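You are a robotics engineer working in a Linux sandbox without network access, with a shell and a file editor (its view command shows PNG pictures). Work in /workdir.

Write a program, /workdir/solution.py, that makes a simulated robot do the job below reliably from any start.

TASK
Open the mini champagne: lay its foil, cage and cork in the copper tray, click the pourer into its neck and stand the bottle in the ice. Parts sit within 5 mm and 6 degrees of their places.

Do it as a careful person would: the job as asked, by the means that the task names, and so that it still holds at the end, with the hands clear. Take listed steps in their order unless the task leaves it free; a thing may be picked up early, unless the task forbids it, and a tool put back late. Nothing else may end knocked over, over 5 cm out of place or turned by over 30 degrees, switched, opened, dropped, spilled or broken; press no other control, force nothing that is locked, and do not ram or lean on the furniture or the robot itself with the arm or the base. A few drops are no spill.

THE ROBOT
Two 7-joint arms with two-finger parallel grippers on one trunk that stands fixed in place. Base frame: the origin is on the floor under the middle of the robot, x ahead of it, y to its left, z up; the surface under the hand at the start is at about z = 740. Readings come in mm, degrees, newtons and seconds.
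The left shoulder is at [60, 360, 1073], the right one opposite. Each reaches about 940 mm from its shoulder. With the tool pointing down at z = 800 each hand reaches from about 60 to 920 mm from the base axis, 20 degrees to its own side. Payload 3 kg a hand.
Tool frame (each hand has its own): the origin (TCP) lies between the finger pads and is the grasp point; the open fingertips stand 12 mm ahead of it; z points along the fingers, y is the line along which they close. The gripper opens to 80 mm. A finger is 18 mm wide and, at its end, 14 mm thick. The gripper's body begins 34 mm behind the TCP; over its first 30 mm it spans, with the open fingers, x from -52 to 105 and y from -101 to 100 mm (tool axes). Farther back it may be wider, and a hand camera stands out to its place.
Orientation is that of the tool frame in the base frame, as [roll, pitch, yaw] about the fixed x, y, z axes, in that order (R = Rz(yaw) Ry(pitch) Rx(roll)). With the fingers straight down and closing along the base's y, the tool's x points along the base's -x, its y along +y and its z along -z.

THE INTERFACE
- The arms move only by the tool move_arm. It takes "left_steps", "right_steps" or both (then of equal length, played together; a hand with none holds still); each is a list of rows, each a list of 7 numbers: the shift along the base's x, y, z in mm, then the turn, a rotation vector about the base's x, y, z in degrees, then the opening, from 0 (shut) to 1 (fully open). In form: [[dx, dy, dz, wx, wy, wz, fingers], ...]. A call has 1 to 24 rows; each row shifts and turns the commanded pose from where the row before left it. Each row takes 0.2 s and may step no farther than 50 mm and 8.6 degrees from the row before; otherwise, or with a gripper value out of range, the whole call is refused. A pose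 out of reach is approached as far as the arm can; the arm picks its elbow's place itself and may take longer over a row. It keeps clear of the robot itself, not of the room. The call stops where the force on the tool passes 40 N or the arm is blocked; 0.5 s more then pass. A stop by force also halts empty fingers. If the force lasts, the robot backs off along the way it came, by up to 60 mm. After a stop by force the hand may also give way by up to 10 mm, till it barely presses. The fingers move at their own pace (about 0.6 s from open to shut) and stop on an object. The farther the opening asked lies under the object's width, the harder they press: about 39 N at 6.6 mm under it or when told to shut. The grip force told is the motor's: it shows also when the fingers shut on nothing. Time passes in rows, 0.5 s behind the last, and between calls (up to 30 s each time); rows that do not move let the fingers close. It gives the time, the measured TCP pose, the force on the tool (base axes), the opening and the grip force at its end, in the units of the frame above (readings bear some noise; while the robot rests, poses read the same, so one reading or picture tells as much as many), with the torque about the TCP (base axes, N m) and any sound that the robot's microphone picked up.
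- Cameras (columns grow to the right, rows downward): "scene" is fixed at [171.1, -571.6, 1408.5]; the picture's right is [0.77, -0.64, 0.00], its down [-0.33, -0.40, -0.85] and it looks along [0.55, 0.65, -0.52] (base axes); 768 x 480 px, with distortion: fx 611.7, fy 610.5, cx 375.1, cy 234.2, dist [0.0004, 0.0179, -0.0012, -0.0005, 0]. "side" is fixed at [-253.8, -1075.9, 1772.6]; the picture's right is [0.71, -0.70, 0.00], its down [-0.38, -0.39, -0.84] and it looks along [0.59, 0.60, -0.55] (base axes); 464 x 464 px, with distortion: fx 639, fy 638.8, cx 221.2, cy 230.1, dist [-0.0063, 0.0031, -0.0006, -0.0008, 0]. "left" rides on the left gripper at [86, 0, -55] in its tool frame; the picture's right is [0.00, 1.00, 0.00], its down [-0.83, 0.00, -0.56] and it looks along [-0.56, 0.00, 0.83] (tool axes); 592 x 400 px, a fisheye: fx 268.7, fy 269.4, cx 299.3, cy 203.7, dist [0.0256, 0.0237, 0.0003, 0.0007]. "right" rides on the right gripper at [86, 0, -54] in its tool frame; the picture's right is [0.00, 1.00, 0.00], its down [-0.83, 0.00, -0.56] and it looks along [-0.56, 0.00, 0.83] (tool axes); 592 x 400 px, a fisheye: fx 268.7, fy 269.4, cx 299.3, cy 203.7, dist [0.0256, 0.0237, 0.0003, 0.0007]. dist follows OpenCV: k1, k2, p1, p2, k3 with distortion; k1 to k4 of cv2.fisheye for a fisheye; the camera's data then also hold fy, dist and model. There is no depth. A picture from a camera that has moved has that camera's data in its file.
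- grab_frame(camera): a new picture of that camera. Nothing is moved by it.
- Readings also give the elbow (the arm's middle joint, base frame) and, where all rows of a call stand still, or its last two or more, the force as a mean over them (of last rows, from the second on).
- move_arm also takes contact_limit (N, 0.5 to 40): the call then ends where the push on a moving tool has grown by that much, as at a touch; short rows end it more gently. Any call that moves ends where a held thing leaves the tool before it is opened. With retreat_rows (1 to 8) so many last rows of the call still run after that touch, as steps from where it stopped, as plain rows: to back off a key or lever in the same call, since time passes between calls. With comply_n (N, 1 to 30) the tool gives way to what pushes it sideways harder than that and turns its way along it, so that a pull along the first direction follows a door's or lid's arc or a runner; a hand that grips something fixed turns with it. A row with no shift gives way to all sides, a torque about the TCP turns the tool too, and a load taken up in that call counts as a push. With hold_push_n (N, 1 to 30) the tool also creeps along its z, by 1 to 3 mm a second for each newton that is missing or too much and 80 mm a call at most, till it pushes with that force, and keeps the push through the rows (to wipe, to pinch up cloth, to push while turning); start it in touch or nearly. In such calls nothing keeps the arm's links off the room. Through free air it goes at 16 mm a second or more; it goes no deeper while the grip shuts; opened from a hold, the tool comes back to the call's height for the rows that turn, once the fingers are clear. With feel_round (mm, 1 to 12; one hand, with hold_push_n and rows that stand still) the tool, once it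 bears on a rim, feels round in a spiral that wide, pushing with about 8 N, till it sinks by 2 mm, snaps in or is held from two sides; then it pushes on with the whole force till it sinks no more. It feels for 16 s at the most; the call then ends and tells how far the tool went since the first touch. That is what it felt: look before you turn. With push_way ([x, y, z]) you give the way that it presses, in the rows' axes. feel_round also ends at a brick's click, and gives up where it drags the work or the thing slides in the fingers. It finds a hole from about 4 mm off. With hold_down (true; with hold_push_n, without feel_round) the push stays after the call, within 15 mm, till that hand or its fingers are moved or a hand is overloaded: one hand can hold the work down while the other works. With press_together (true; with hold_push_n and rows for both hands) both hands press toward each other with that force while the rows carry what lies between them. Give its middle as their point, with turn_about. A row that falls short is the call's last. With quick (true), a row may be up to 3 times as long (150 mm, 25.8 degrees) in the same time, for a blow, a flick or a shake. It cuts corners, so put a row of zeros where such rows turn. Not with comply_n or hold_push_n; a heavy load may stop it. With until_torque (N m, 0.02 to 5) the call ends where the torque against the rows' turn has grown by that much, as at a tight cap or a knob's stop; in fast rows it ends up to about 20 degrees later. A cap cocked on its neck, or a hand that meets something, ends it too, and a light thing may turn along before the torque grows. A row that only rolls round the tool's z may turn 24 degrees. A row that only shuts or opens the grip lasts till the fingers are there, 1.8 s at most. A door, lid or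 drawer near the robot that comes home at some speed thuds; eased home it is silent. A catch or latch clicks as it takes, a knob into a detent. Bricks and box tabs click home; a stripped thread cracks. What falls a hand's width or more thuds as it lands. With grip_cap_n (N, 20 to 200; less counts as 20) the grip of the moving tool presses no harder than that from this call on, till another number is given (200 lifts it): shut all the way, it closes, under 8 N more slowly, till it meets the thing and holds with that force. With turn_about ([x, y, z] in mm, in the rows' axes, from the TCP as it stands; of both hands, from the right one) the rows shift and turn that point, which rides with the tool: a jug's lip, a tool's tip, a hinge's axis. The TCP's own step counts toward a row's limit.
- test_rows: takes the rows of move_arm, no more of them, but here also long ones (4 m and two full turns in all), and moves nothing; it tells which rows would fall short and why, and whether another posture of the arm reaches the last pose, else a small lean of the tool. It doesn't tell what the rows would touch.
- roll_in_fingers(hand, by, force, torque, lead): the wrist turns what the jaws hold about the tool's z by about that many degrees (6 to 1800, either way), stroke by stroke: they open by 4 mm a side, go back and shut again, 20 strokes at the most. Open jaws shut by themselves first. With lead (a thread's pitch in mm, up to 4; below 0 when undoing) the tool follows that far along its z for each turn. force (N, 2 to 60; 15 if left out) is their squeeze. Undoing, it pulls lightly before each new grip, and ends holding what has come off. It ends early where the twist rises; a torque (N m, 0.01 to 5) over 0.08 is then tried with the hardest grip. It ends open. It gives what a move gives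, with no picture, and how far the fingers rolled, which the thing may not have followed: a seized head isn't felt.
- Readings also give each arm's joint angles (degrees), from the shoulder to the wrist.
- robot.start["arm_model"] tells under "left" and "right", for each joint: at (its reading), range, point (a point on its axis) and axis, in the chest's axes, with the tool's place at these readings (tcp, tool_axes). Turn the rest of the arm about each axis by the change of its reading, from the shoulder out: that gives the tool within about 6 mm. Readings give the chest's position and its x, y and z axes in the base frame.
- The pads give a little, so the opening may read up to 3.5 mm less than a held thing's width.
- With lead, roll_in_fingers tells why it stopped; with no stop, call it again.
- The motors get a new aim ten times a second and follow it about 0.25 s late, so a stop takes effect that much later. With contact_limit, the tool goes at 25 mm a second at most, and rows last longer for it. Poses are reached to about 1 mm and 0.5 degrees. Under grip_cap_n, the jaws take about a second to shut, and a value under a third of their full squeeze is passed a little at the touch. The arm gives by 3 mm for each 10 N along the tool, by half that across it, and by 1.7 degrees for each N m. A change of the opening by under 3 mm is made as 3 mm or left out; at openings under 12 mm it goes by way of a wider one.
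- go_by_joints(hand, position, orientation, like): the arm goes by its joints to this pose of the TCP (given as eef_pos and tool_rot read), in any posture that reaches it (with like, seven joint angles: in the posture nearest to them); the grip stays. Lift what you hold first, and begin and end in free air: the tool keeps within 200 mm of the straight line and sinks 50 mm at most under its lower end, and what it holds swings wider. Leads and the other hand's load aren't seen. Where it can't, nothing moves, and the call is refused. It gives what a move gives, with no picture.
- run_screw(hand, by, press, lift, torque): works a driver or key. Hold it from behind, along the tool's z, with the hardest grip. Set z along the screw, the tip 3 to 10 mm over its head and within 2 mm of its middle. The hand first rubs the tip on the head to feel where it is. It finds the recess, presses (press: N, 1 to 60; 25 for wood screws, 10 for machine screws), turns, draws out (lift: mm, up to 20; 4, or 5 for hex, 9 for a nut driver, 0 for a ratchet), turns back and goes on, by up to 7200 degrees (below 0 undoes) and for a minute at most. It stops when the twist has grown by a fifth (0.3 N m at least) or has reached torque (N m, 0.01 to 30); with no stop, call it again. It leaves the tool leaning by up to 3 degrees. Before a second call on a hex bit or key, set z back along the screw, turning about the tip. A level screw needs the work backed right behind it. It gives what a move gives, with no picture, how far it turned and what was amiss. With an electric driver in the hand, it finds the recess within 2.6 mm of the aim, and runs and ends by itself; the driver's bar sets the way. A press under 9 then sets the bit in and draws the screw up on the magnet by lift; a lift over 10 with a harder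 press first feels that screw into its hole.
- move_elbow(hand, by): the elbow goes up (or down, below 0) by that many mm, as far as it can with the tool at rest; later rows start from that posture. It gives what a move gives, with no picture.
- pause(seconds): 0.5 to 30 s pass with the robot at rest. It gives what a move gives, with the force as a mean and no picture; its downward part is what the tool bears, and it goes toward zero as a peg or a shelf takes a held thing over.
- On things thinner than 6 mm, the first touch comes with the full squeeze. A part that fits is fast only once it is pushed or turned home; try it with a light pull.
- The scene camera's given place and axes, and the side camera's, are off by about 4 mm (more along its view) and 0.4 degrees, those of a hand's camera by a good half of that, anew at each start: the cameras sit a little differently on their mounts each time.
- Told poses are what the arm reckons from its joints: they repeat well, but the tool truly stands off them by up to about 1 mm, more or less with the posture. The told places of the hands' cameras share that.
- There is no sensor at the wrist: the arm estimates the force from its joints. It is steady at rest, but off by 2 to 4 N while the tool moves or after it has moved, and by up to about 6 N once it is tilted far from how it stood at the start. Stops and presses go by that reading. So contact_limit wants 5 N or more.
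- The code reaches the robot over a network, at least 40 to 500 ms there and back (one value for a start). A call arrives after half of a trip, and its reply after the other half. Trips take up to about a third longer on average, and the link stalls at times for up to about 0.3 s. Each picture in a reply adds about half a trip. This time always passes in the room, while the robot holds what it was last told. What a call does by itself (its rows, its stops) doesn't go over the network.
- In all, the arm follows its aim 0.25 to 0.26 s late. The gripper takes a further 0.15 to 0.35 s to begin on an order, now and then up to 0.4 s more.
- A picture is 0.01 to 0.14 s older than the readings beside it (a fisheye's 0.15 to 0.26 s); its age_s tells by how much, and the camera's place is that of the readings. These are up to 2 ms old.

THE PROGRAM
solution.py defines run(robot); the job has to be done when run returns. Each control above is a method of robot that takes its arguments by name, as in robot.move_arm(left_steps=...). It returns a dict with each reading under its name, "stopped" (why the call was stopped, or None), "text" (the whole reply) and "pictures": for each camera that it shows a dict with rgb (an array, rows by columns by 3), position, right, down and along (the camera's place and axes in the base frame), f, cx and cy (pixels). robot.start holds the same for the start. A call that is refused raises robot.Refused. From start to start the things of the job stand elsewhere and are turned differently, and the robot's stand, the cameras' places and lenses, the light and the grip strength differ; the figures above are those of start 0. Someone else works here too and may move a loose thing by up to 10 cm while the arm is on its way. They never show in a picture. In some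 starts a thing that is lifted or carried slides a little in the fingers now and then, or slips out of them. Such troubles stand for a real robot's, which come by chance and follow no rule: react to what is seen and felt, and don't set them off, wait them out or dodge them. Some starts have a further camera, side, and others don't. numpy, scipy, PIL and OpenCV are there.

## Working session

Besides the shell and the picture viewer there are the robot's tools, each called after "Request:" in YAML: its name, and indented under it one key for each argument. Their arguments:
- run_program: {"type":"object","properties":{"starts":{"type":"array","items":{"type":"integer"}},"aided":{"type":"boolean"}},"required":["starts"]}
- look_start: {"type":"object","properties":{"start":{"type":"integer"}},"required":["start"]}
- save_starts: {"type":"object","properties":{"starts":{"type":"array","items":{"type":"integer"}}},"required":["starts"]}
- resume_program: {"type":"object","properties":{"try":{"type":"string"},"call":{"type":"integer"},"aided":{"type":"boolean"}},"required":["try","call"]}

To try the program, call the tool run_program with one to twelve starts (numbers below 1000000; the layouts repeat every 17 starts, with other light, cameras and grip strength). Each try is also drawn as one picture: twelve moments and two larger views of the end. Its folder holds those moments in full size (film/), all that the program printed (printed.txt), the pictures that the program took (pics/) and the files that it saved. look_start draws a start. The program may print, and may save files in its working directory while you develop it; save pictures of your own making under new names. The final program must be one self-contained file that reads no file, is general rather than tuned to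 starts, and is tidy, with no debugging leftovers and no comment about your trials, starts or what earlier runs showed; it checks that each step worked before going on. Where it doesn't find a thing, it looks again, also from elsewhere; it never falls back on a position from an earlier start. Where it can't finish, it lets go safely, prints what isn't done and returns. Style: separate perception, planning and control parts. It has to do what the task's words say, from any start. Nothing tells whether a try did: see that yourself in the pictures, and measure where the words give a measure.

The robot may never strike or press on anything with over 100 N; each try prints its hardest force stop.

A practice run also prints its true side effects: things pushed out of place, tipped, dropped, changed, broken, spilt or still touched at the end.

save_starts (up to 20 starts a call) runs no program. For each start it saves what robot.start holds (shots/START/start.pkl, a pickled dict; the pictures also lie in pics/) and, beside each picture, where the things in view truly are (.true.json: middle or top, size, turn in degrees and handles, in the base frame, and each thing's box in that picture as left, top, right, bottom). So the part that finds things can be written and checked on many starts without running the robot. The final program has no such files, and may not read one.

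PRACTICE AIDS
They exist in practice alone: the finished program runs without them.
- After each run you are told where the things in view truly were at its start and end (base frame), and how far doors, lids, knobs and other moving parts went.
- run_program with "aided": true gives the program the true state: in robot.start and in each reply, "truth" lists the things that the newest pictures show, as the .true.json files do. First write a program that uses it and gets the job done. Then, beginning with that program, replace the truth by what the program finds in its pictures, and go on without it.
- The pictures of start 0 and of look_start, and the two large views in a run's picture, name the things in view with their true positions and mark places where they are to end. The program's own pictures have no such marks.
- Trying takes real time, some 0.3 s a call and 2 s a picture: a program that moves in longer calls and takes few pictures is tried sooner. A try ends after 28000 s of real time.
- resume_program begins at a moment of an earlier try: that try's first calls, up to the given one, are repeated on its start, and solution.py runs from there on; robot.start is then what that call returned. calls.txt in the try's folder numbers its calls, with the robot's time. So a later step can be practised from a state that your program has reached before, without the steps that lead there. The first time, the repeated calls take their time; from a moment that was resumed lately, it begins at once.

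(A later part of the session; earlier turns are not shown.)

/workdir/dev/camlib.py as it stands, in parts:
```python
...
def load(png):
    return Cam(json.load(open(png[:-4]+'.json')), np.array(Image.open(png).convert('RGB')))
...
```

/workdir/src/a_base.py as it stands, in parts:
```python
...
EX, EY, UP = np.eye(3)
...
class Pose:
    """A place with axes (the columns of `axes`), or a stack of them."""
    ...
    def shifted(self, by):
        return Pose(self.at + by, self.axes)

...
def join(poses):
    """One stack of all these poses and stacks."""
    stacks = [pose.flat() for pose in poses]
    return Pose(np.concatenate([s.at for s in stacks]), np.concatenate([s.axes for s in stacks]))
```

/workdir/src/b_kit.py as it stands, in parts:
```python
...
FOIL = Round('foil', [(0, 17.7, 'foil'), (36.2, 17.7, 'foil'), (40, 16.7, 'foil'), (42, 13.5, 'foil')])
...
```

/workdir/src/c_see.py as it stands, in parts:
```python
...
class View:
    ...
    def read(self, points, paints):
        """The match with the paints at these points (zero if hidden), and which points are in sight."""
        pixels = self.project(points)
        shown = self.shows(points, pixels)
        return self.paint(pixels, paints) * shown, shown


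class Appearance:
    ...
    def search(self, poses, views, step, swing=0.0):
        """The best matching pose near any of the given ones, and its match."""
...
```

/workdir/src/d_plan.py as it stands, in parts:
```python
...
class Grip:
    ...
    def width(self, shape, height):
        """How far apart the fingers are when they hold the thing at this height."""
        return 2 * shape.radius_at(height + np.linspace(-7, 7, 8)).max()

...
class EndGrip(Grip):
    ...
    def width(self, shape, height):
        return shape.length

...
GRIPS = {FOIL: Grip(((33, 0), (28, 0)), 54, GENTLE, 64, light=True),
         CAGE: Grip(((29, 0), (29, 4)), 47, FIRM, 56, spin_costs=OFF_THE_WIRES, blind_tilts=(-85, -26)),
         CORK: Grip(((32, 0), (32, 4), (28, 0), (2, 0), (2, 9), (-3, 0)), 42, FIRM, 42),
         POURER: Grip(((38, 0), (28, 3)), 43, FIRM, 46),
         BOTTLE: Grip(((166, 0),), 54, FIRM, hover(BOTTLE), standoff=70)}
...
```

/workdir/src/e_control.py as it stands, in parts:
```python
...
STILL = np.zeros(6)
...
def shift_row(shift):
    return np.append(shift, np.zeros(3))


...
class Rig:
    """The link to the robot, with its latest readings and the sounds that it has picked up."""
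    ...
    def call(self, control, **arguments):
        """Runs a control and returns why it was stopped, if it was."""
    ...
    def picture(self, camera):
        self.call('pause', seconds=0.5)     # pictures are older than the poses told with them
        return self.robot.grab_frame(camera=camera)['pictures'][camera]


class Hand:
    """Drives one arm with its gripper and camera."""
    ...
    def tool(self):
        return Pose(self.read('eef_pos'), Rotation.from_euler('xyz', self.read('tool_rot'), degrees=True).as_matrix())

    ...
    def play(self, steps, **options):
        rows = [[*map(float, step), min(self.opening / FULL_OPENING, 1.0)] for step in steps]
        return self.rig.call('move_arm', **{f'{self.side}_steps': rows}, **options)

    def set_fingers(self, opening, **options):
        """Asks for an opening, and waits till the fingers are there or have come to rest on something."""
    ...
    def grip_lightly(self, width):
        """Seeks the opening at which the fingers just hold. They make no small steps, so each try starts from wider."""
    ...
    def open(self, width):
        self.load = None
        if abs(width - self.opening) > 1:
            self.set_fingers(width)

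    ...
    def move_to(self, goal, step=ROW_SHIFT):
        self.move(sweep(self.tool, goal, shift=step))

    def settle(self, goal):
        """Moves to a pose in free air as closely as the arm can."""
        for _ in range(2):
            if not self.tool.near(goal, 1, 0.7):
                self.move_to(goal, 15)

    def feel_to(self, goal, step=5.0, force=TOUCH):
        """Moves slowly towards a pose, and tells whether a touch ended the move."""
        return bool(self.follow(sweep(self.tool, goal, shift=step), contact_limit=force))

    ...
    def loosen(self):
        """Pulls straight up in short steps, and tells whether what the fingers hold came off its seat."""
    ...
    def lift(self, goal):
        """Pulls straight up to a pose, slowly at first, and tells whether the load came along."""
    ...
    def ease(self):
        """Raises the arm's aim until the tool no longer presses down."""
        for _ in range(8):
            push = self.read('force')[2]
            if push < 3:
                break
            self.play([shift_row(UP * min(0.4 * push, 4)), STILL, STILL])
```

```bash
cd /workdir; cat > solution.py <<'E'
import numpy as np
def show(tag, r):
    T = {t['name']: t for t in r.get('truth') or []}
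    print(tag, r.get('right_eef_pos'), 'F', r.get('right_force'), 'w', r.get('right_width'), r.get('right_grip_force'), r.get('stopped'),
          *[l for l in r['text'].splitlines() if l.startswith('heard')],
          *[f"| {n[:4]} {T[n]['centre']} y{T[n].get('yaw')} t{T[n].get('tilt')}" for n in ('gold foil', 'wire cage', 'mini champagne bottle') if n in T])
def run(robot):
    r = robot.pause(seconds=0.5); show('start', r); print(r['right_tool_rot'], r['right_joint angles'], r['left_eef_pos'], r['left_tool_rot'], r['left_joint angles'])
    show('pic', robot.grab_frame(camera='right')); show('pic', robot.grab_frame(camera='scene'))
    w = (r['right_width'] - 0.2) / 80
    for k in range(8):
        show('up', robot.move_arm(right_steps=[[0, 0, 4, 0, 0, 0, w]] * 2))
        show('  pic', robot.grab_frame(camera='scene'))
E
```

```text
(no output)
```

Request:
resume_program:
  try: "065_start191"
  call: 93
  aided: true

```text
start 191: the program ran to its end; ended at 220 s after 19 calls; force stops 0; side effects: mini is still touched; mini foil is still touched; picture: runs/068_start191/film.png
truly, at the start (base frame, mm): chiller tray middle [819.0, -111.0, 788.0], turned -56.0 degrees; mini champagne bottle middle [738.0, 188.0, 835.0], turned 162.0 degrees; gold foil middle [738.0, 188.0, 932.0], turned 162.0 degrees; copper pourer middle [635.0, 10.0, 777.0], turned -90.0 degrees
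truly, at the end (base frame, mm): chiller tray middle [778.0, -124.0, 788.0], turned -56.0 degrees; mini champagne bottle middle [621.0, 148.0, 835.0], turned 165.0 degrees; gold foil middle [621.0, 146.0, 987.0], turned 162.0 degrees; wire cage middle [620.0, 147.0, 965.0], turned 166.0 degrees; small cork middle [621.0, 147.0, 931.0], turned 165.0 degrees; copper pourer middle [635.0, 10.0, 777.0], turned -90.0 degrees
7.4] F [1.7, 0.6, -2.2] w 32.6 2.1 None | gold [621.0, 146.0, 946.0] y161.0 t0 | mini [621.0, 147.0, 835.0] y161.0 t0
  pic None F None w None None None | gold [621.0, 146.0, 946.0] y161.0 t0 | mini [621.0, 147.0, 835.0] y161.0 t0
up [620.8, 146.0, 955.9] F [1.5, 0.2, -2.2] w 32.8 3.2 None | gold [621.0, 146.0, 955.0] y161.0 t0 | mini [621.0, 147.0, 835.0] y161.0 t0
  pic None F None w None None None | gold [621.0, 146.0, 954.0] y161.0 t1 | wire [621.0, 146.0, 936.0] y157.0 t1 | mini [621.0, 147.0, 835.0] y161.0 t0
up [621.2, 146.1, 963.0] F [1.4, 0.3, -2.8] w 33.6 4.9 None | gold [621.0, 146.0, 958.0] y160.0 t4 | wire [620.0, 146.0, 935.0] y165.0 t3 | mini [621.0, 147.0, 835.0] y161.0 t0
  pic None F None w None None None | gold [621.0, 146.0, 958.0] y161.0 t3 | wire [621.0, 146.0, 935.0] y165.0 t3 | mini [621.0, 146.0, 835.0] y161.0 t0
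up [621.5, 146.2, 971.8] F [2.5, 2.4, -0.8] w 34.2 8.6 None | gold [623.0, 146.0, 959.0] y161.0 t7 | wire [621.0, 147.0, 936.0] y166.0 t4 | mini [621.0, 147.0, 835.0] y165.0 t0
  pic None F None w None None None | gold [623.0, 146.0, 958.0] y161.0 t7 | wire [621.0, 147.0, 935.0] y167.0 t4 | mini [621.0, 147.0, 835.0] y165.0 t0
up [620.9, 146.1, 979.6] F [1.6, -1.2, -1.7] w 33.2 3.8 None | gold [621.0, 146.0, 964.0] y162.0 t6 | wire [620.0, 147.0, 942.0] y167.0 t4 | mini [621.0, 148.0, 835.0] y165.0 t0
  pic None F None w None None None | gold [621.0, 146.0, 964.0] y162.0 t6 | wire [620.0, 147.0, 942.0] y167.0 t4 | mini [621.0, 148.0, 835.0] y165.0 t0
up [621.2, 146.2, 988.1] F [0.8, -1.3, -2.2] w 33.0 4.2 None | gold [621.0, 146.0, 973.0] y162.0 t6 | wire [620.0, 147.0, 950.0] y167.0 t4 | mini [621.0, 148.0, 835.0] y165.0 t0
  pic None F None w None None None | gold [621.0, 146.0, 972.0] y162.0 t6 | wire [620.0, 147.0, 950.0] y167.0 t4 | mini [621.0, 148.0, 835.0] y165.0 t0
up [621.5, 146.3, 995.7] F [1.1, -1.0, -2.3] w 33.0 3.4 None | gold [621.0, 146.0, 980.0] y162.0 t6 | wire [620.0, 147.0, 958.0] y167.0 t3 | mini [621.0, 148.0, 835.0] y165.0 t0
  pic None F None w None None None | gold [621.0, 146.0, 980.0] y162.0 t6 | wire [620.0, 147.0, 958.0] y167.0 t3 | mini [621.0, 148.0, 835.0] y165.0 t0
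up [621.6, 146.1, 1003.2] F [1.5, -1.2, -2.0] w 33.0 4.0 None | gold [621.0, 146.0, 988.0] y162.0 t6 | wire [620.0, 147.0, 965.0] y166.0 t3 | mini [621.0, 148.0, 835.0] y165.0 t0
  pic None F None w None None None | gold [621.0, 146.0, 988.0] y162.0 t6 | wire [620.0, 147.0, 965.0] y166.0 t3 | mini [621.0, 148.0, 835.0] y165.0 t0
```

```bash
cd /workdir; cat > dev/y50.py <<'E'
class Arm:
    def __init__(self, *a): self.shunned = []
def show(tag, rig, cam='scene'):
    r = rig.reading; T = {}
    for c in ('scene', 'right'): T.update({t['name']: t for t in rig.robot.grab_frame(camera=c).get('truth') or []})
    print(tag, r.get('right_eef_pos'), 'F', r.get('right_force'), 'w', r.get('right_width'), r.get('right_grip_force'), rig.sounds,
          *[f"| {n[:4]} {T[n]['centre']} y{T[n].get('yaw')} t{T[n].get('tilt')}" for n in ('gold foil', 'wire cage') if n in T])
    rig.sounds = ''
def run(robot):
    rig = Rig(robot); rig.call('pause', seconds=0.5); h = Hand(rig, 'right'); h.opening = h.width - 0.3
    show('start', rig); pick = h.tool.shifted(-64 * UP)
    for k in range(2):
        print(h.feel_to(pick.shifted(3 * UP), 3)); show('down', rig)
        if h.tool.at[2] > pick.at[2] + 5: print(h.feel_to(pick.shifted(3 * UP), 3, 10)); show('down2', rig)
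        h.set_fingers(54); show('open', rig)
        h.move_to(pick, 5); show('at pick', rig)
        h.grip_lightly(36); show('gripped', rig)
        h.lift(pick.shifted(64 * UP)); show('lifted', rig)
E
cat src/*.py dev/y50.py > solution.py
```

```text
(no output)
```

Request:
resume_program:
  try: "065_start191"
  call: 96
  aided: true

```text
start 191: the program ran to its end; ended at 256 s after 43 calls; force stops 0; side effects: mini is still touched; mini foil is still touched; picture: runs/069_start191/film.png
truly, at the start (base frame, mm): chiller tray middle [819.0, -111.0, 788.0], turned -56.0 degrees; mini champagne bottle middle [738.0, 188.0, 835.0], turned 162.0 degrees; gold foil middle [738.0, 188.0, 932.0], turned 162.0 degrees; copper pourer middle [635.0, 10.0, 777.0], turned -90.0 degrees
truly, at the end (base frame, mm): chiller tray middle [778.0, -124.0, 788.0], turned -56.0 degrees; mini champagne bottle middle [620.0, 148.0, 835.0], turned 162.0 degrees; gold foil middle [622.0, 144.0, 1011.0], turned 173.0 degrees; wire cage middle [618.0, 147.0, 983.0], turned -177.0 degrees; small cork middle [620.0, 148.0, 931.0], turned 162.0 degrees; copper pourer middle [635.0, 10.0, 777.0], turned -90.0 degrees
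start [621.7, 146.8, 1007.3] F [1.3, -0.4, -1.5] w 33.2 4.9  | gold [619.0, 148.0, 994.0] y161.0 t2 | wire [618.0, 147.0, 965.0] y171.0 t11
True
down [621.9, 147.1, 978.7] F [1.4, -1.2, -1.4] w 33.8 6.6  | gold [620.0, 149.0, 967.0] y161.0 t3 | wire [619.0, 148.0, 939.0] y170.0 t10
True
down2 [621.7, 148.1, 954.1] F [1.9, -0.2, -1.3] w 34.0 6.8  | gold [621.0, 147.0, 965.0] y161.0 t5 | wire [620.0, 148.0, 937.0] y171.0 t8
open [620.9, 146.7, 953.9] F [1.4, -1.6, -0.9] w 54.0 0.0  | gold [622.0, 143.0, 963.0] y163.0 t14 | wire [620.0, 147.0, 934.0] y172.0 t0
at pick [624.0, 147.0, 950.6] F [1.7, -1.1, 9.0] w 54.0 0.1  | gold [623.0, 143.0, 962.0] y164.0 t15 | wire [620.0, 147.0, 934.0] y173.0 t2
gripped [623.6, 146.6, 950.8] F [1.1, -2.7, 9.0] w 37.6 6.4  | gold [623.0, 143.0, 962.0] y163.0 t16 | wire [620.0, 148.0, 934.0] y172.0 t2
lifted [620.3, 147.1, 1000.0] F [1.4, -1.3, -3.1] w 35.8 0.1  | gold [623.0, 143.0, 963.0] y175.0 t15 | wire [620.0, 147.0, 934.0] y-176.0 t0
True
down [620.8, 147.0, 994.5] F [2.0, -1.7, -0.7] w 35.8 0.5  | gold [624.0, 144.0, 963.0] y175.0 t15 | wire [621.0, 148.0, 934.0] y-177.0 t0
True
down2 [620.7, 146.8, 994.0] F [2.1, -2.2, 1.2] w 36.0 0.7  | gold [624.0, 145.0, 962.0] y174.0 t15 | wire [620.0, 148.0, 934.0] y-178.0 t0
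open [620.4, 147.0, 993.2] F [2.1, -0.9, -1.5] w 54.0 0.0  | gold [623.0, 144.0, 963.0] y172.0 t16 | wire [621.0, 148.0, 934.0] y-179.0 t0
at pick [623.3, 147.7, 950.5] F [2.5, -1.6, 9.1] w 54.0 0.1  | gold [624.0, 144.0, 962.0] y173.0 t16 | wire [620.0, 148.0, 934.0] y-178.0 t2
gripped [623.1, 147.5, 950.5] F [1.4, -2.1, 9.5] w 36.8 7.3  | gold [624.0, 144.0, 962.0] y172.0 t17 | wire [620.0, 148.0, 934.0] y-179.0 t1
lifted [619.8, 146.1, 999.5] F [1.9, -0.2, -2.6] w 35.4 1.5  | gold [622.0, 144.0, 1011.0] y173.0 t14 | wire [618.0, 147.0, 983.0] y-177.0 t3
```

```bash
cd /workdir; cat > dev/y50.py <<'E'
class Arm:
    def __init__(self, *a): self.shunned = []
_call = Rig.call
def _c(self, control, **a):
    s = _call(self, control, **a); r = self.reading; T = {t['name']: t for t in r.get('truth') or []}
    rows = a.get('right_steps')
    if rows: print(len(rows), f'ask{rows[-1][6] * 80:.1f}', r['right_eef_pos'], 'F', r['right_force'], 'w', r['right_width'], r['right_grip_force'], s or '', *[l for l in r['text'].splitlines() if l.startswith('heard')],
          *[f"| {n[:4]} {T[n]['centre']} y{T[n].get('yaw')} t{T[n].get('tilt')}" for n in ('gold foil', 'wire cage') if n in T], file=LOG, flush=True)
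    return s
Rig.call = _c
LOG = open('log.txt', 'w')
def run(robot):
    rig = Rig(robot); rig.call('pause', seconds=0.5); h = Hand(rig, 'right'); h.opening = 54
    pick = h.tool; print(rig.reading['right_tool_rot'])
    h.set_fingers(0, grip_cap_n=20); pick = h.tool
    print(h.loosen()); h.set_fingers(54); h.move_to(pick, 5); h.grip_lightly(GRIPS[FOIL].width(FOIL, 33))
    for k in range(6): h.play([shift_row(4 * UP)] * 2)
    rig.picture('right')
E
cat src/*.py dev/y50.py > solution.py; grep -n "FOIL\b" src/b_kit.py; grep -n "CAGE" src/b_kit.py; grep -n "^CORK\|^BOTTLE" -A3 src/b_kit.py
```

```text
97:FOIL = Round('foil', [(0, 17.7, 'foil'), (36.2, 17.7, 'foil'), (40, 16.7, 'foil'), (42, 13.5, 'foil')])
127:PARTS = FOIL, CAGE, CORK
132:SEATS = {(FOIL, BOTTLE): 170, (CAGE, BOTTLE): 175, (CORK, BOTTLE): 174, (POURER, BOTTLE): 172, (POURER, STAND): 3}
133:IN_TRAY = {FOIL: Pose((40, 35, TRAY.floor)), CAGE: Pose((95, 25, TRAY.floor)),
98:CAGE = Round('cage', [(0, 15.5, None), (26, 14.8, 'gold'), (31.5, 14.8, 'gold'), (35, 11.8, 'gold')])
127:PARTS = FOIL, CAGE, CORK
132:SEATS = {(FOIL, BOTTLE): 170, (CAGE, BOTTLE): 175, (CORK, BOTTLE): 174, (POURER, BOTTLE): 172, (POURER, STAND): 3}
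133:IN_TRAY = {FOIL: Pose((40, 35, TRAY.floor)), CAGE: Pose((95, 25, TRAY.floor)),
138:CAGE_LEGS, CAGE_FOOT, CAGE_CROWN = np.arange(46.0, 360, 90), (15.2, 0.7), (10.5, 34.5)
139:CAGE_CAP = drum(14, 24, 35)
94:BOTTLE = Round('bottle', [(0, 23, 'glass'), (2, 26.3, 'glass'), (6, 28, 'glass'), (95, 28, 'glass'),
95-                          (105, 26.5, 'glass'), (124, 21, 'dark'), (133.5, 18.2, 'gold'), (150, 15, 'gold'),
96-                          (173, 13, 'glass'), (181, 13.5, 'glass'), (186, 13.5, 'glass'), (190, 12.5, 'glass')])
97-FOIL = Round('foil', [(0, 17.7, 'foil'), (36.2, 17.7, 'foil'), (40, 16.7, 'foil'), (42, 13.5, 'foil')])
--
99:CORK = Round('cork', [(0, 8.7, 'cork'), (16, 8.7, 'cork'), (16, 11, 'cork'), (18, 12.4, 'cork'), (25, 13, 'cork'),
100-                      (31.5, 12.4, 'cork'), (34, 10.4, 'cork')], tilts=(76, 90))
101-POURER = Round('pourer', [(0, 8.2, 'dark'), (18, 8.2, 'dark'), (18, 13.5, 'copper'), (35, 13.5, 'copper'),
102-                          (40, 7.5, 'copper'), (57, 6.5, 'copper'), (68, 8, 'copper')])
```

Request:
resume_program:
  try: "065_start191"
  call: 67
  aided: true

```text
start 191: the program ran to its end; ended at 200 s after 26 calls; force stops 0; side effects: mini is still touched; mini foil is still touched; picture: runs/070_start191/film.png
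truly, at the start (base frame, mm): chiller tray middle [819.0, -111.0, 788.0], turned -56.0 degrees; mini champagne bottle middle [738.0, 188.0, 835.0], turned 162.0 degrees; gold foil middle [738.0, 188.0, 932.0], turned 162.0 degrees; copper pourer middle [635.0, 10.0, 777.0], turned -90.0 degrees
truly, at the end (base frame, mm): chiller tray middle [778.0, -124.0, 788.0], turned -56.0 degrees; mini champagne bottle middle [621.0, 147.0, 835.0], turned 161.0 degrees; gold foil middle [621.0, 147.0, 980.0], turned 162.0 degrees; wire cage middle [621.0, 147.0, 933.0], turned 161.0 degrees; small cork middle [621.0, 147.0, 931.0], turned 161.0 degrees; copper pourer middle [635.0, 10.0, 777.0], turned -90.0 degrees
[-180.0, -15.4, 149.8]
True
```

```bash
cd /workdir; cat runs/070_start191/log.txt | tr -d ',' | cut -c1-170
```

```text
1 ask0.0 [621.0 147.2 943.7] F [1.2 -1.2 -1.8] w 33.6 19.7  | gold [621.0 147.0 932.0] y161.0 t0
1 ask0.0 [621.0 147.1 943.6] F [1.4 -1.2 -1.8] w 33.6 18.3  | gold [621.0 147.0 932.0] y161.0 t0
2 ask0.0 [621.0 146.9 944.1] F [1.9 -1.6 -7.8] w 33.6 18.6  | gold [621.0 147.0 932.0] y161.0 t0
2 ask0.0 [621.1 147.2 947.9] F [1.6 -1.1 -8.8] w 33.6 18.5  heard: pop | gold [621.0 148.0 936.0] y161.0 t0
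1 ask54.0 [621.1 146.8 949.8] F [1.0 -0.9 -2.5] w 54.0 0.1  | gold [621.0 147.0 933.0] y164.0 t0
2 ask54.0 [621.5 147.1 943.5] F [0.8 -1.4 -1.4] w 54.0 0.1  | gold [621.0 147.0 933.0] y164.0 t0
1 ask42.8 [621.1 147.5 943.6] F [0.7 -1.1 -1.2] w 44.0 0.1  | gold [621.0 147.0 933.0] y164.0 t0
1 ask42.8 [621.1 147.5 943.6] F [0.6 -1.1 -1.3] w 44.0 0.1  | gold [621.0 147.0 933.0] y164.0 t0
1 ask34.8 [621.1 147.5 943.6] F [0.7 -1.1 -1.2] w 35.0 0.2  | gold [621.0 147.0 933.0] y164.0 t0
1 ask42.4 [621.1 147.6 943.6] F [0.6 -1.0 -1.2] w 42.0 0.1  | gold [621.0 147.0 933.0] y164.0 t0
1 ask34.4 [621.2 147.5 943.6] F [0.7 -1.1 -1.0] w 34.2 0.5  | gold [621.0 147.0 933.0] y164.0 t0
1 ask42.0 [621.2 147.5 943.6] F [0.6 -1.2 -1.2] w 42.2 0.0  | gold [621.0 147.0 933.0] y164.0 t0
1 ask34.0 [621.2 147.5 943.7] F [0.7 -1.1 -1.0] w 34.2 0.3  | gold [621.0 147.0 933.0] y164.0 t0
1 ask41.6 [621.2 147.6 943.6] F [0.7 -1.1 -1.1] w 41.2 0.0  | gold [621.0 147.0 933.0] y164.0 t0
1 ask33.6 [621.2 147.6 943.7] F [0.7 -1.1 -1.1] w 33.8 1.8  | gold [621.0 147.0 933.0] y163.0 t0
1 ask41.2 [621.2 147.6 943.6] F [0.7 -1.1 -1.1] w 40.8 0.0  | gold [621.0 147.0 933.0] y163.0 t0
1 ask33.2 [621.2 147.6 943.7] F [0.6 -1.2 -1.0] w 33.6 2.3  | gold [621.0 147.0 933.0] y162.0 t0
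2 ask33.2 [621.3 147.9 951.8] F [0.4 -0.2 -2.3] w 33.6 2.3  | gold [621.0 147.0 941.0] y162.0 t0
2 ask33.2 [620.8 147.7 959.7] F [0.2 -0.8 -2.2] w 33.6 2.4  | gold [621.0 147.0 949.0] y162.0 t0
2 ask33.2 [621.0 147.8 968.1] F [2.1 -0.7 -1.8] w 33.6 1.9  | gold [621.0 148.0 957.0] y162.0 t0
2 ask33.2 [620.6 147.7 975.6] F [2.1 0.1 -2.1] w 33.6 2.6  | gold [621.0 147.0 965.0] y162.0 t0
2 ask33.2 [620.6 147.6 983.8] F [2.2 -0.6 -2.3] w 33.6 2.2  | gold [621.0 147.0 973.0] y162.0 t0
2 ask33.2 [620.6 147.7 991.3] F [1.0 -0.7 -1.9] w 33.6 2.6  | gold [621.0 147.0 980.0] y162.0 t0
```

```bash
cd /workdir; head -8 runs/068_start191/printed.txt | tr -d ',' | cut -c1-200; cat > solution.py <<'E'
def run(robot):
    r = robot.start; T = {t['name']: t for t in r.get('truth') or []}
    print(r['time'], r['right_eef_pos'], 'F', r['right_force'], 'w', r['right_width'], r['right_grip_force'], r['stopped'], *[l for l in r['text'].splitlines() if l.startswith('heard')],
          *[f"| {n[:4]} {T[n]['centre']} y{T[n].get('yaw')} t{T[n].get('tilt')}" for n in ('gold foil', 'wire cage') if n in T])
E
```

```text
start [620.6 146.5 939.7] F [1.0 0.6 -1.3] w 32.6 2.3 None | gold [621.0 146.0 939.0] y161.0 t0 | mini [621.0 147.0 835.0] y161.0 t0
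[-179.7 -15.4 149.8] [34.4 51.8 7.3 58.8 8.8 75.6 66.8] [619.1 150.5 824.1] [-156.8 -90.0 -83.3] [28.4 42.9 -22.2 127.0 133.8 92.8 19.1]
pic None F None w None None None | gold [621.0 146.0 939.0] y161.0 t0 | mini [621.0 147.0 835.0] y161.0 t0
pic None F None w None None None | gold [621.0 146.0 939.0] y161.0 t0 | mini [621.0 147.0 835.0] y161.0 t0
up [621.0 146.6 947.4] F [1.7 0.6 -2.2] w 32.6 2.1 None | gold [621.0 146.0 946.0] y161.0 t0 | mini [621.0 147.0 835.0] y161.0 t0
  pic None F None w None None None | gold [621.0 146.0 946.0] y161.0 t0 | mini [621.0 147.0 835.0] y161.0 t0
up [620.8 146.0 955.9] F [1.5 0.2 -2.2] w 32.8 3.2 None | gold [621.0 146.0 955.0] y161.0 t0 | mini [621.0 147.0 835.0] y161.0 t0
  pic None F None w None None None | gold [621.0 146.0 954.0] y161.0 t1 | wire [621.0 146.0 936.0] y157.0 t1 | mini [621.0 147.0 835.0] y161.0 t0
```

Request:
resume_program:
  try: "065_start191"
  call: 71
  aided: true

```text
start 191: the program ran to its end; ended at 171 s after 0 calls; force stops 0; side effects: mini is still touched; mini foil is still touched; picture: runs/071_start191/film.png
truly, at the start (base frame, mm): chiller tray middle [819.0, -111.0, 788.0], turned -56.0 degrees; mini champagne bottle middle [738.0, 188.0, 835.0], turned 162.0 degrees; gold foil middle [738.0, 188.0, 932.0], turned 162.0 degrees; copper pourer middle [635.0, 10.0, 777.0], turned -90.0 degrees
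truly, at the end (base frame, mm): chiller tray middle [778.0, -124.0, 788.0], turned -56.0 degrees; mini champagne bottle middle [621.0, 148.0, 835.0], turned 161.0 degrees; gold foil middle [621.0, 147.0, 939.0], turned 161.0 degrees; copper pourer middle [635.0, 10.0, 777.0], turned -90.0 degrees
171.3 [621.5, 146.6, 950.2] F [0.0, 0.4, 6.3] w 32.0 18.2 None heard: pop, pop | gold [621.0, 147.0, 939.0] y161.0 t0
```

Request:
resume_program:
  try: "065_start191"
  call: 75
  aided: true

```text
start 191: the program ran to its end; ended at 178 s after 0 calls; force stops 0; side effects: mini is still touched; picture: runs/072_start191/film.png
truly, at the start (base frame, mm): chiller tray middle [819.0, -111.0, 788.0], turned -56.0 degrees; mini champagne bottle middle [738.0, 188.0, 835.0], turned 162.0 degrees; gold foil middle [738.0, 188.0, 932.0], turned 162.0 degrees; copper pourer middle [635.0, 10.0, 777.0], turned -90.0 degrees
truly, at the end (base frame, mm): chiller tray middle [778.0, -124.0, 788.0], turned -56.0 degrees; mini champagne bottle middle [621.0, 147.0, 835.0], turned 161.0 degrees; gold foil middle [621.0, 147.0, 938.0], turned 161.0 degrees; copper pourer middle [635.0, 10.0, 777.0], turned -90.0 degrees
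178.1 [620.5, 146.5, 939.6] F [1.1, -0.2, -1.1] w 44.0 0.1 None | gold [621.0, 147.0, 938.0] y161.0 t1
```

Request:
resume_program:
  try: "065_start191"
  call: 78
  aided: true

```text
start 191: the program ran to its end; ended at 184 s after 0 calls; force stops 0; side effects: mini is still touched; mini foil is still touched; picture: runs/073_start191/film.png
truly, at the start (base frame, mm): chiller tray middle [819.0, -111.0, 788.0], turned -56.0 degrees; mini champagne bottle middle [738.0, 188.0, 835.0], turned 162.0 degrees; gold foil middle [738.0, 188.0, 932.0], turned 162.0 degrees; copper pourer middle [635.0, 10.0, 777.0], turned -90.0 degrees
truly, at the end (base frame, mm): chiller tray middle [778.0, -124.0, 788.0], turned -56.0 degrees; mini champagne bottle middle [621.0, 147.0, 835.0], turned 161.0 degrees; gold foil middle [621.0, 146.0, 938.0], turned 160.0 degrees; wire cage middle [621.0, 147.0, 934.0], turned 157.0 degrees; copper pourer middle [635.0, 10.0, 777.0], turned -90.0 degrees
183.5 [620.5, 146.5, 939.6] F [1.1, -0.1, -1.0] w 34.0 0.3 None | gold [621.0, 146.0, 938.0] y160.0 t1 | wire [621.0, 147.0, 934.0] y157.0 t0
```

```bash
cd /workdir; cat > dev/y50.py <<'E'
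class Arm:
    def __init__(self, *a): self.shunned = []
def show(tag, rig, cam='scene'):
    r = rig.reading; T = {}
    for c in ('scene', 'right'): T.update({t['name']: t for t in rig.robot.grab_frame(camera=c).get('truth') or []})
    print(tag, r.get('right_eef_pos'), 'F', r.get('right_force'), 'w', r.get('right_width'), r.get('right_grip_force'), rig.sounds,
          *[f"| {n[:4]} {T[n]['centre']} y{T[n].get('yaw')} t{T[n].get('tilt')}" for n in ('gold foil', 'wire cage') if n in T])
    rig.sounds = ''
def run(robot):
    rig = Rig(robot); rig.call('pause', seconds=0.5); h = Hand(rig, 'right'); h.opening = h.width - 0.3
    show('start', rig); pick = Pose((621.0, 147.2, 943.7), h.tool.axes)
    h.set_fingers(0, grip_cap_n=20); show('firm', rig)
    for f in (7, 10, 10):
        print(h.feel_to(pick, 3, f)); show('down', rig)
    h.ease(); h.set_fingers(54); show('open', rig)
    h.move_to(pick, 5); show('at pick', rig)
    h.set_fingers(0, grip_cap_n=20); print(h.loosen()); show('loose', rig); h.set_fingers(54); h.move_to(pick, 5); show('open', rig)
    h.grip_lightly(35.4); show('gripped', rig)
    h.lift(pick.shifted(64 * UP)); show('lifted', rig)
E
cat src/*.py dev/y50.py > solution.py
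```

```text
(no output)
```

Request:
resume_program:
  try: "065_start191"
  call: 96
  aided: true

```text
start 191: the program ran to its end; ended at 260 s after 46 calls; force stops 0; side effects: mini foil broken; mini is still touched; mini foil is still touched; picture: runs/074_start191/film.png
truly, at the start (base frame, mm): chiller tray middle [819.0, -111.0, 788.0], turned -56.0 degrees; mini champagne bottle middle [738.0, 188.0, 835.0], turned 162.0 degrees; gold foil middle [738.0, 188.0, 932.0], turned 162.0 degrees; copper pourer middle [635.0, 10.0, 777.0], turned -90.0 degrees
truly, at the end (base frame, mm): chiller tray middle [778.0, -124.0, 788.0], turned -56.0 degrees; mini champagne bottle middle [621.0, 148.0, 835.0], turned 162.0 degrees; gold foil middle [622.0, 144.0, 1012.0], turned -177.0 degrees; wire cage middle [618.0, 147.0, 984.0], turned -168.0 degrees; small cork middle [621.0, 147.0, 931.0], turned 162.0 degrees; copper pourer middle [635.0, 10.0, 777.0], turned -90.0 degrees
start [621.7, 146.8, 1007.3] F [1.3, -0.4, -1.5] w 33.2 4.9  | gold [619.0, 148.0, 994.0] y161.0 t2 | wire [618.0, 147.0, 965.0] y171.0 t11
firm [621.7, 146.8, 1007.4] F [1.4, -0.4, -1.5] w 33.2 17.7  | gold [619.0, 148.0, 994.0] y161.0 t2 | wire [618.0, 147.0, 965.0] y171.0 t11
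True
down [621.8, 147.4, 1006.9] F [1.5, -1.0, -1.4] w 33.2 16.8  | gold [620.0, 149.0, 994.0] y161.0 t2 | wire [619.0, 148.0, 965.0] y171.0 t11
True
down [621.7, 147.7, 1006.4] F [2.3, -1.0, -1.6] w 33.2 17.6  | gold [620.0, 149.0, 994.0] y161.0 t2 | wire [619.0, 148.0, 965.0] y172.0 t11
True
down [621.9, 147.7, 991.6] F [1.5, -0.6, 0.0] w 33.0 17.1  | gold [620.0, 149.0, 978.0] y161.0 t2 | wire [619.0, 148.0, 950.0] y172.0 t11
open [621.3, 146.7, 991.6] F [0.5, -1.7, -1.7] w 54.0 0.1  | gold [624.0, 144.0, 963.0] y-174.0 t14 | wire [621.0, 147.0, 934.0] y-165.0 t0
at pick [622.8, 148.3, 950.6] F [2.1, -0.3, 7.9] w 54.0 0.0  | gold [625.0, 144.0, 962.0] y-173.0 t15 | wire [620.0, 147.0, 934.0] y-164.0 t2
True
loose [621.8, 148.0, 952.1] F [2.6, -0.4, -1.5] w 32.2 17.1  | gold [624.0, 146.0, 963.0] y-175.0 t14 | wire [620.0, 148.0, 935.0] y-167.0 t3
open [622.4, 147.5, 950.4] F [3.1, 1.1, 7.6] w 54.2 0.0  | gold [624.0, 144.0, 962.0] y-176.0 t15 | wire [620.0, 147.0, 934.0] y-167.0 t1
gripped [622.2, 147.4, 951.0] F [0.5, -0.9, -2.2] w 34.4 3.6  | gold [624.0, 144.0, 962.0] y-177.0 t15 | wire [621.0, 148.0, 934.0] y-168.0 t0
lifted [619.4, 146.5, 1001.1] F [1.0, -0.2, -1.5] w 34.4 3.5  | gold [622.0, 144.0, 1012.0] y-177.0 t16 | wire [618.0, 147.0, 984.0] y-168.0 t1
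```

```bash
cd /workdir/dev; export OMP_NUM_THREADS=1 OPENBLAS_NUM_THREADS=1; cat > e_.py <<'E'
import re,glob,pickle,numpy as np
rows=[]
for f in sorted(glob.glob('/workdir/runs/0[3-6]*/log.txt')):
    L=open(f).read().splitlines()
    i=next((k for k,l in enumerate(L) if 'approach foil' in l),None)
    if i is None: continue
    try: D=pickle.load(open(f.replace('log.txt','snaps.pkl'),'rb'))
    except Exception: continue
    n=int(re.search(r'#(\d+)',L[i+1]).group(1)) if '#' in L[i+1] else None
    if n is None: continue
    S=[s for s in D['snaps'] if s['n']<n]
    if not S or 'bottle' not in S[-1]['truth']: continue
    b=S[-1]['truth']['bottle']; prev=None; pops=0; first=None; after=None; before=None
    for l in L[i+1:i+45]:
        if 'picture' in l or 'delivery' in l: break
        m=re.search(r'r (\d+) (\{.*\})? ?\[ *([-\d. ]+)\] h(-?\d+) t(-?\d+) l(-?\d+) F\[([-\d. ]+)\] w([\d.]+)/(\d+)',l)
        if not m: continue
        cur=dict(p=np.array(m[3].split(),float),h=int(m[4]),t=int(m[5]),F=np.array(m[7].split(),float),w=float(m[8]),g=int(m[9]))
        if first is None and cur['g']>10: first=cur
        if 'pop' in l:
            pops+=l.count('pop')
            if after is None: after,before=cur,prev
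        prev=cur
    if after is None or first is None: continue
    rel=(first['h']+90-b['yaw']-46+45)%90-45
    d=first['p'][:2]-np.array(b['centre'][:2]); a=np.radians(first['h'])
    rows.append((pops,f.split('/')[-2][:3]+'_'+f.split('start')[1][:-8],rel,first['t'],first['p'][2],first['g'],first['w'],after['w']-before['w'],before['F'][2],after['p'][2]-first['p'][2],d@(np.cos(a),np.sin(a)),d@(-np.sin(a),np.cos(a)),np.hypot(*before['F'][:2]),(first['h']-b['yaw'])%360))
print('pops run legangle tilt z grip w dw Fbefore jump along across Flat rel')
for r in sorted(rows,key=lambda r:(-r[0],abs(r[2]))): print(r[0],r[1],' '.join(f'{x:.1f}' for x in r[2:]))
E
python e_.py | awk '{printf "%s%s", $0, (NR%2? "  |  " : "\n")}'
```

```text
pops run legangle tilt z grip w dw Fbefore jump along across Flat rel  |  2 060_112 -27.0 -15.0 943.4 19.0 33.9 0.0 -11.8 9.4 -1.4 0.4 3.0 199.0
2 062_163 -37.0 -15.0 943.6 21.0 33.7 -0.4 -6.9 6.2 -1.0 -1.0 1.0 189.0  |  2 050_113 43.0 -16.0 943.9 17.0 34.6 0.0 -13.9 11.1 0.3 -0.3 1.2 359.0
2 058_147 44.0 -16.0 943.2 18.0 34.0 -0.9 -12.1 9.0 -2.0 -0.5 1.3 0.0  |  1 061_165 -8.0 -15.0 943.5 18.0 34.1 -0.8 -9.9 9.0 -1.5 -0.2 2.5 308.0
1 050_131 -9.0 -16.0 943.3 17.0 34.0 -0.8 -7.7 8.7 -1.5 0.2 0.8 307.0  |  1 050_116 -12.0 -15.0 944.3 20.0 33.8 0.0 -16.4 12.0 -0.9 0.7 2.6 124.0
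1 055_116 -12.0 -16.0 943.2 20.0 33.8 0.0 -17.1 12.3 -0.2 -0.3 2.6 124.0  |  1 058_144 -12.0 -16.0 943.9 19.0 33.8 0.0 -22.3 15.0 -1.4 -0.7 4.2 304.0
1 060_144 -12.0 -15.0 944.0 18.0 33.8 0.0 -19.7 14.8 -1.3 0.0 3.6 304.0  |  1 057_144 -13.0 -16.0 944.5 19.0 33.8 0.0 -19.9 13.5 -1.0 0.2 3.5 303.0
1 062_167 -13.0 -16.0 943.2 21.0 33.7 0.0 -7.4 2.3 0.4 0.7 0.4 123.0  |  1 064_184 -13.0 -15.0 943.8 18.0 33.9 0.0 -15.4 10.5 0.2 0.1 0.2 123.0
1 063_170 14.0 -16.0 943.2 20.0 34.3 0.2 -17.1 11.1 0.5 -0.5 4.0 150.0  |  1 064_178 -14.0 -15.0 943.5 20.0 33.8 0.0 -14.1 17.9 -0.1 -0.4 1.6 302.0
1 055_133 -15.0 -15.0 943.8 19.0 34.0 -0.2 -5.3 5.1 -0.8 -0.3 1.1 121.0  |  1 055_134 15.0 -23.0 943.2 17.0 34.3 0.0 -15.9 11.6 -2.3 -0.5 1.8 331.0
1 061_168 15.0 -23.0 943.2 17.0 33.7 -0.8 -10.6 9.8 -1.1 -1.6 2.5 331.0  |  1 064_185 18.0 -23.0 943.5 19.0 34.3 -0.1 -12.3 7.1 -0.7 0.1 2.4 334.0
1 050_111 -19.0 7.0 944.0 20.0 34.2 0.0 -14.1 10.2 -1.9 -0.0 0.9 117.0  |  1 055_132 20.0 -23.0 943.3 21.0 34.0 0.0 -13.2 6.1 -0.2 -1.3 1.6 336.0
1 061_166 21.0 -23.0 943.6 18.0 34.5 0.0 -17.8 14.2 -0.2 -1.7 3.5 337.0  |  1 063_172 -21.0 -23.0 943.7 19.0 34.3 -0.4 -9.9 10.3 -0.3 -0.1 1.6 295.0
1 050_122 22.0 30.0 943.4 20.0 34.2 0.0 -3.2 3.3 -2.9 -0.2 0.9 248.0  |  1 055_122 22.0 30.0 942.3 19.0 34.0 0.0 -4.3 5.7 -3.2 -0.4 2.1 248.0
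1 058_136 23.0 -15.0 943.1 18.0 34.2 -0.3 -12.3 11.1 0.6 0.6 2.7 159.0  |  1 064_183 23.0 -23.0 943.7 19.0 34.2 -0.4 -11.2 6.7 -0.8 -0.3 1.8 339.0
1 050_128 -24.0 7.0 944.1 17.0 34.3 -0.6 -9.7 9.6 -1.8 -1.1 1.1 112.0  |  1 060_136 24.0 -16.0 943.7 18.0 34.2 -0.3 -11.9 7.9 0.1 0.4 3.3 160.0
1 055_136 25.0 -16.0 944.4 18.0 34.2 -0.3 -12.2 10.9 0.6 1.2 3.5 161.0  |  1 063_171 25.0 -15.0 943.3 17.0 34.5 0.0 -18.2 15.2 -1.3 0.1 4.7 161.0
1 062_158 26.0 -23.0 943.2 19.0 33.9 0.0 -13.4 9.3 -2.2 0.6 2.4 162.0  |  1 057_138 -27.0 -23.0 943.5 19.0 34.4 -0.2 -11.3 8.0 1.8 -0.8 2.1 289.0
1 060_138 -27.0 -23.0 943.5 18.0 34.2 0.0 -12.3 10.0 3.5 1.2 2.0 289.0  |  1 063_169 -27.0 -23.0 943.8 21.0 34.2 -0.9 -10.7 10.7 -2.4 0.7 5.1 109.0
1 057_146 -28.0 -15.0 942.7 18.0 34.4 0.0 -17.0 11.3 1.4 -0.5 1.8 198.0  |  1 057_137 29.0 -15.0 943.5 17.0 34.1 0.0 -18.1 14.3 -0.7 -0.3 3.5 165.0
1 058_137 29.0 -16.0 943.1 18.0 34.2 -0.1 -17.2 15.2 -0.7 0.1 3.2 165.0  |  1 066_189 -29.0 -23.0 943.0 18.0 34.2 0.0 -16.5 17.8 0.1 0.1 1.7 287.0
1 057_139 30.0 30.0 943.5 18.0 34.0 -0.1 -10.4 7.5 -2.4 -0.0 2.2 256.0  |  1 058_138 -30.0 -22.0 943.2 18.0 35.0 -0.4 -12.0 13.2 5.3 10.1 0.5 286.0
1 058_139 30.0 30.0 942.9 18.0 34.0 -0.1 -11.8 7.7 -3.7 -0.3 2.2 256.0  |  1 061_154 30.0 -15.0 943.6 21.0 34.1 0.0 -15.0 10.7 -1.7 -0.4 2.6 166.0
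1 063_159 30.0 -15.0 943.9 21.0 33.6 -1.1 -10.6 8.8 -2.2 0.1 1.4 76.0  |  1 058_146 -31.0 -15.0 943.1 18.0 34.2 0.0 -15.5 10.5 1.3 0.2 1.8 195.0
1 061_157 32.0 -15.0 944.2 21.0 33.9 0.0 -14.8 13.2 -0.1 0.9 2.7 168.0  |  1 062_156 32.0 29.0 943.5 19.0 33.8 -0.1 -10.3 7.4 -0.6 -0.1 0.7 258.0
1 063_156 32.0 29.0 944.2 19.0 33.8 -0.1 -9.9 7.4 -1.4 -0.9 2.0 258.0  |  1 063_174 32.0 -15.0 943.4 18.0 33.9 0.0 -12.2 7.5 -0.2 -0.1 0.5 168.0
1 062_159 33.0 -15.0 942.5 21.0 33.6 -1.1 -10.8 11.2 -1.4 1.0 2.3 79.0  |  1 062_162 -35.0 7.0 943.8 19.0 33.9 0.0 -13.3 11.3 -1.6 0.1 1.4 101.0
1 064_179 -35.0 7.0 943.5 21.0 33.7 -1.1 -9.9 8.5 -0.3 -0.7 2.1 101.0  |  1 055_135 -36.0 -23.0 943.3 17.0 33.6 -0.8 -11.4 15.4 -2.0 -0.8 0.4 100.0
1 050_129 -38.0 -16.0 943.9 18.0 33.7 0.0 -5.8 5.0 -0.6 0.1 1.7 188.0  |  1 058_142 39.0 -15.0 944.2 20.0 34.5 0.0 -16.1 15.1 -1.7 0.2 4.4 85.0
1 060_142 39.0 -16.0 944.1 19.0 34.5 0.0 -17.2 14.7 0.2 0.4 5.2 85.0  |  1 063_177 -39.0 -23.0 943.4 20.0 34.3 -0.4 -17.9 13.5 0.8 0.1 1.3 187.0
1 055_130 40.0 -15.0 943.6 18.0 34.4 0.0 -15.4 14.4 -0.3 0.7 2.8 356.0  |  1 061_160 -41.0 -23.0 943.6 17.0 33.9 0.0 -10.5 8.2 -2.1 0.5 1.2 185.0
1 064_180 41.0 -16.0 943.3 17.0 34.0 0.0 -9.4 9.8 0.1 -0.5 3.9 177.0  |  1 062_164 42.0 -15.0 944.1 21.0 34.6 0.0 -13.6 11.1 -1.4 -0.5 1.8 358.0
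1 050_130 43.0 -16.0 943.8 18.0 34.4 0.0 -18.5 10.5 0.3 -0.1 3.5 359.0  |  1 064_181 43.0 -15.0 943.5 20.0 34.5 0.0 -18.6 11.8 0.3 0.9 1.3 359.0
1 060_147 44.0 -16.0 943.3 18.0 34.0 -1.0 -10.7 9.2 -2.2 -1.3 1.9 0.0  |  1 062_175 -44.0 -22.0 943.4 16.0 34.0 0.0 -10.8 9.3 -2.0 0.3 1.7 182.0
1 057_142 -45.0 -15.0 943.7 19.0 34.5 0.0 -18.1 13.8 -1.2 0.2 4.7 91.0  |  1 061_156 -45.0 30.0 944.2 19.0 34.4 0.0 -10.4 7.0 -1.3 0.5 1.4 271.0
```

```bash
cd /workdir; for r in 040_start117 040_start119 040_start122 048_start112 048_start128; do echo "== $r"; awk '/approach foil/{s=1} s&&/picture/{exit} s&&/pop/{print p; print} {p=$0}' runs/$r/log.txt | sed -E 's/ q\[[^]]*\]//; s/  +/ /g' | cut -c1-130; done; cat > dev/y50.py <<'E'
class Arm:
    def __init__(self, *a): self.shunned = []
def where(rig):
    T = {t['name']: t for t in rig.reading.get('truth') or []}
    return ' '.join(f"{n[:4]} {np.round(T[n]['centre']).astype(int)} y{T[n].get('yaw')} t{T[n].get('tilt')}" for n in ('gold foil', 'wire cage') if n in T)
def run(robot):
    rig = Rig(robot); rig.call('pause', seconds=0.5); h = Hand(rig, 'right'); h.opening = 54
    base = Pose((621.0, 147.2, 943.7), h.tool.axes); rng = np.random.default_rng(1); log = open('log.txt', 'w')
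    for k in range(24):
        dz = (0, 4, -4)[k % 3]; off = rng.normal(0, 0.8, 2); pick = base.shifted(np.array([*off, dz]))
        h.move_to(pick, 5); h.settle(pick); h.set_fingers(0, grip_cap_n=20); w0 = h.width; rig.sounds = ''
        ok = h.loosen(); s1 = rig.sounds; a = f"dz{dz} off{off.round(1)} w {w0} -> {h.width} jump {h.tool.at[2] - pick.at[2]:.1f} {ok} {s1}"
        h.set_fingers(54); a += ' | rest ' + where(rig); rig.sounds = ''
        h.move_to(base, 5); h.set_fingers(0, grip_cap_n=20)
        for f in (10, 14):
            h.play([STILL] * 6, hold_push_n=f, push_way=[0, 0, -1])
            if 'snap' in rig.sounds: break
        h.ease(); h.set_fingers(54)
        print(k, a, '| home', rig.sounds, where(rig), file=log, flush=True)
E
cat src/*.py dev/y50.py > solution.py
```

```text
== 040_start117
 #32 70s r 1 {'grip_cap_n': 20} [579.7 132.8 942.7] h180 t-22 l-1 F[0.1 0.9 0.3] w34.2 
 #33 75s r 14 [ 580. 132.8 1006.6] h180 t-22 l-1 F[ 0. 0.4 -0.3] w31.9 heard: pop, pop
== 040_start119
 #37 78s r 1 {'grip_cap_n': 20} [576.7 138.1 943.1] h-50 t-15 l-1 F[0.9 1.3 0.8] w34.1 
 #38 82s r 14 [ 577. 138.3 1007. ] h-50 t-15 l-0 F[ 0. 1. -1.9] w30.9 heard: pop, pop
== 040_start122
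 #37 78s r 1 {'grip_cap_n': 20} [578.5 132.2 941.2] h86 t30 l0 F[1.6 0.7 2.8] w34.0 
 #38 82s r 14 [ 578.6 132.2 1006.2] h86 t30 l-0 F[ 2.1 1.6 -0.3] w32.8 heard: pop, pop
== 048_start112
 #42 86s r 2 [577.9 121.8 945.3] h-40 t-15 l0 F[ 2.9 -0.6 -11.8] w33.9 
 #43 87s r 2 [578.6 122.2 952.6] h-40 t-16 l0 F[-0.1 -0.9 -0.9] w33.5 heard: pop, pop
== 048_start128
 #54 110s r 2 [618.9 148.8 945.2] h9 t8 l-0 F[ 1.5 -0.7 -9.7] w33.7 
 #55 111s r 2 [618.1 149.3 952. ] h9 t8 l-1 F[ 0. -0.1 0.3] w33.0 heard: pop
 #56 112s r 1 [618.1 149. 951.7] h9 t8 l-0 F[-0.4 -0.3 -0.5] w32.3 
 #57 115s r 13 [ 618.4 149.6 1007.1] h9 t8 l-0 F[-0.7 -0.3 -0.2] w31.7 heard: pop
```

Request:
resume_program:
  try: "065_start191"
  call: 67
  aided: true

```text
start 191: the program ran to its end; ended at 754 s after 390 calls; force stops 0; side effects: mini is still touched; picture: runs/075_start191/film.png
truly, at the start (base frame, mm): chiller tray middle [819.0, -111.0, 788.0], turned -56.0 degrees; mini champagne bottle middle [738.0, 188.0, 835.0], turned 162.0 degrees; gold foil middle [738.0, 188.0, 932.0], turned 162.0 degrees; copper pourer middle [635.0, 10.0, 777.0], turned -90.0 degrees
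truly, at the end (base frame, mm): chiller tray middle [778.0, -124.0, 788.0], turned -56.0 degrees; mini champagne bottle middle [621.0, 147.0, 835.0], turned 164.0 degrees; gold foil middle [621.0, 146.0, 938.0], turned 163.0 degrees; copper pourer middle [635.0, 10.0, 777.0], turned -90.0 degrees
```

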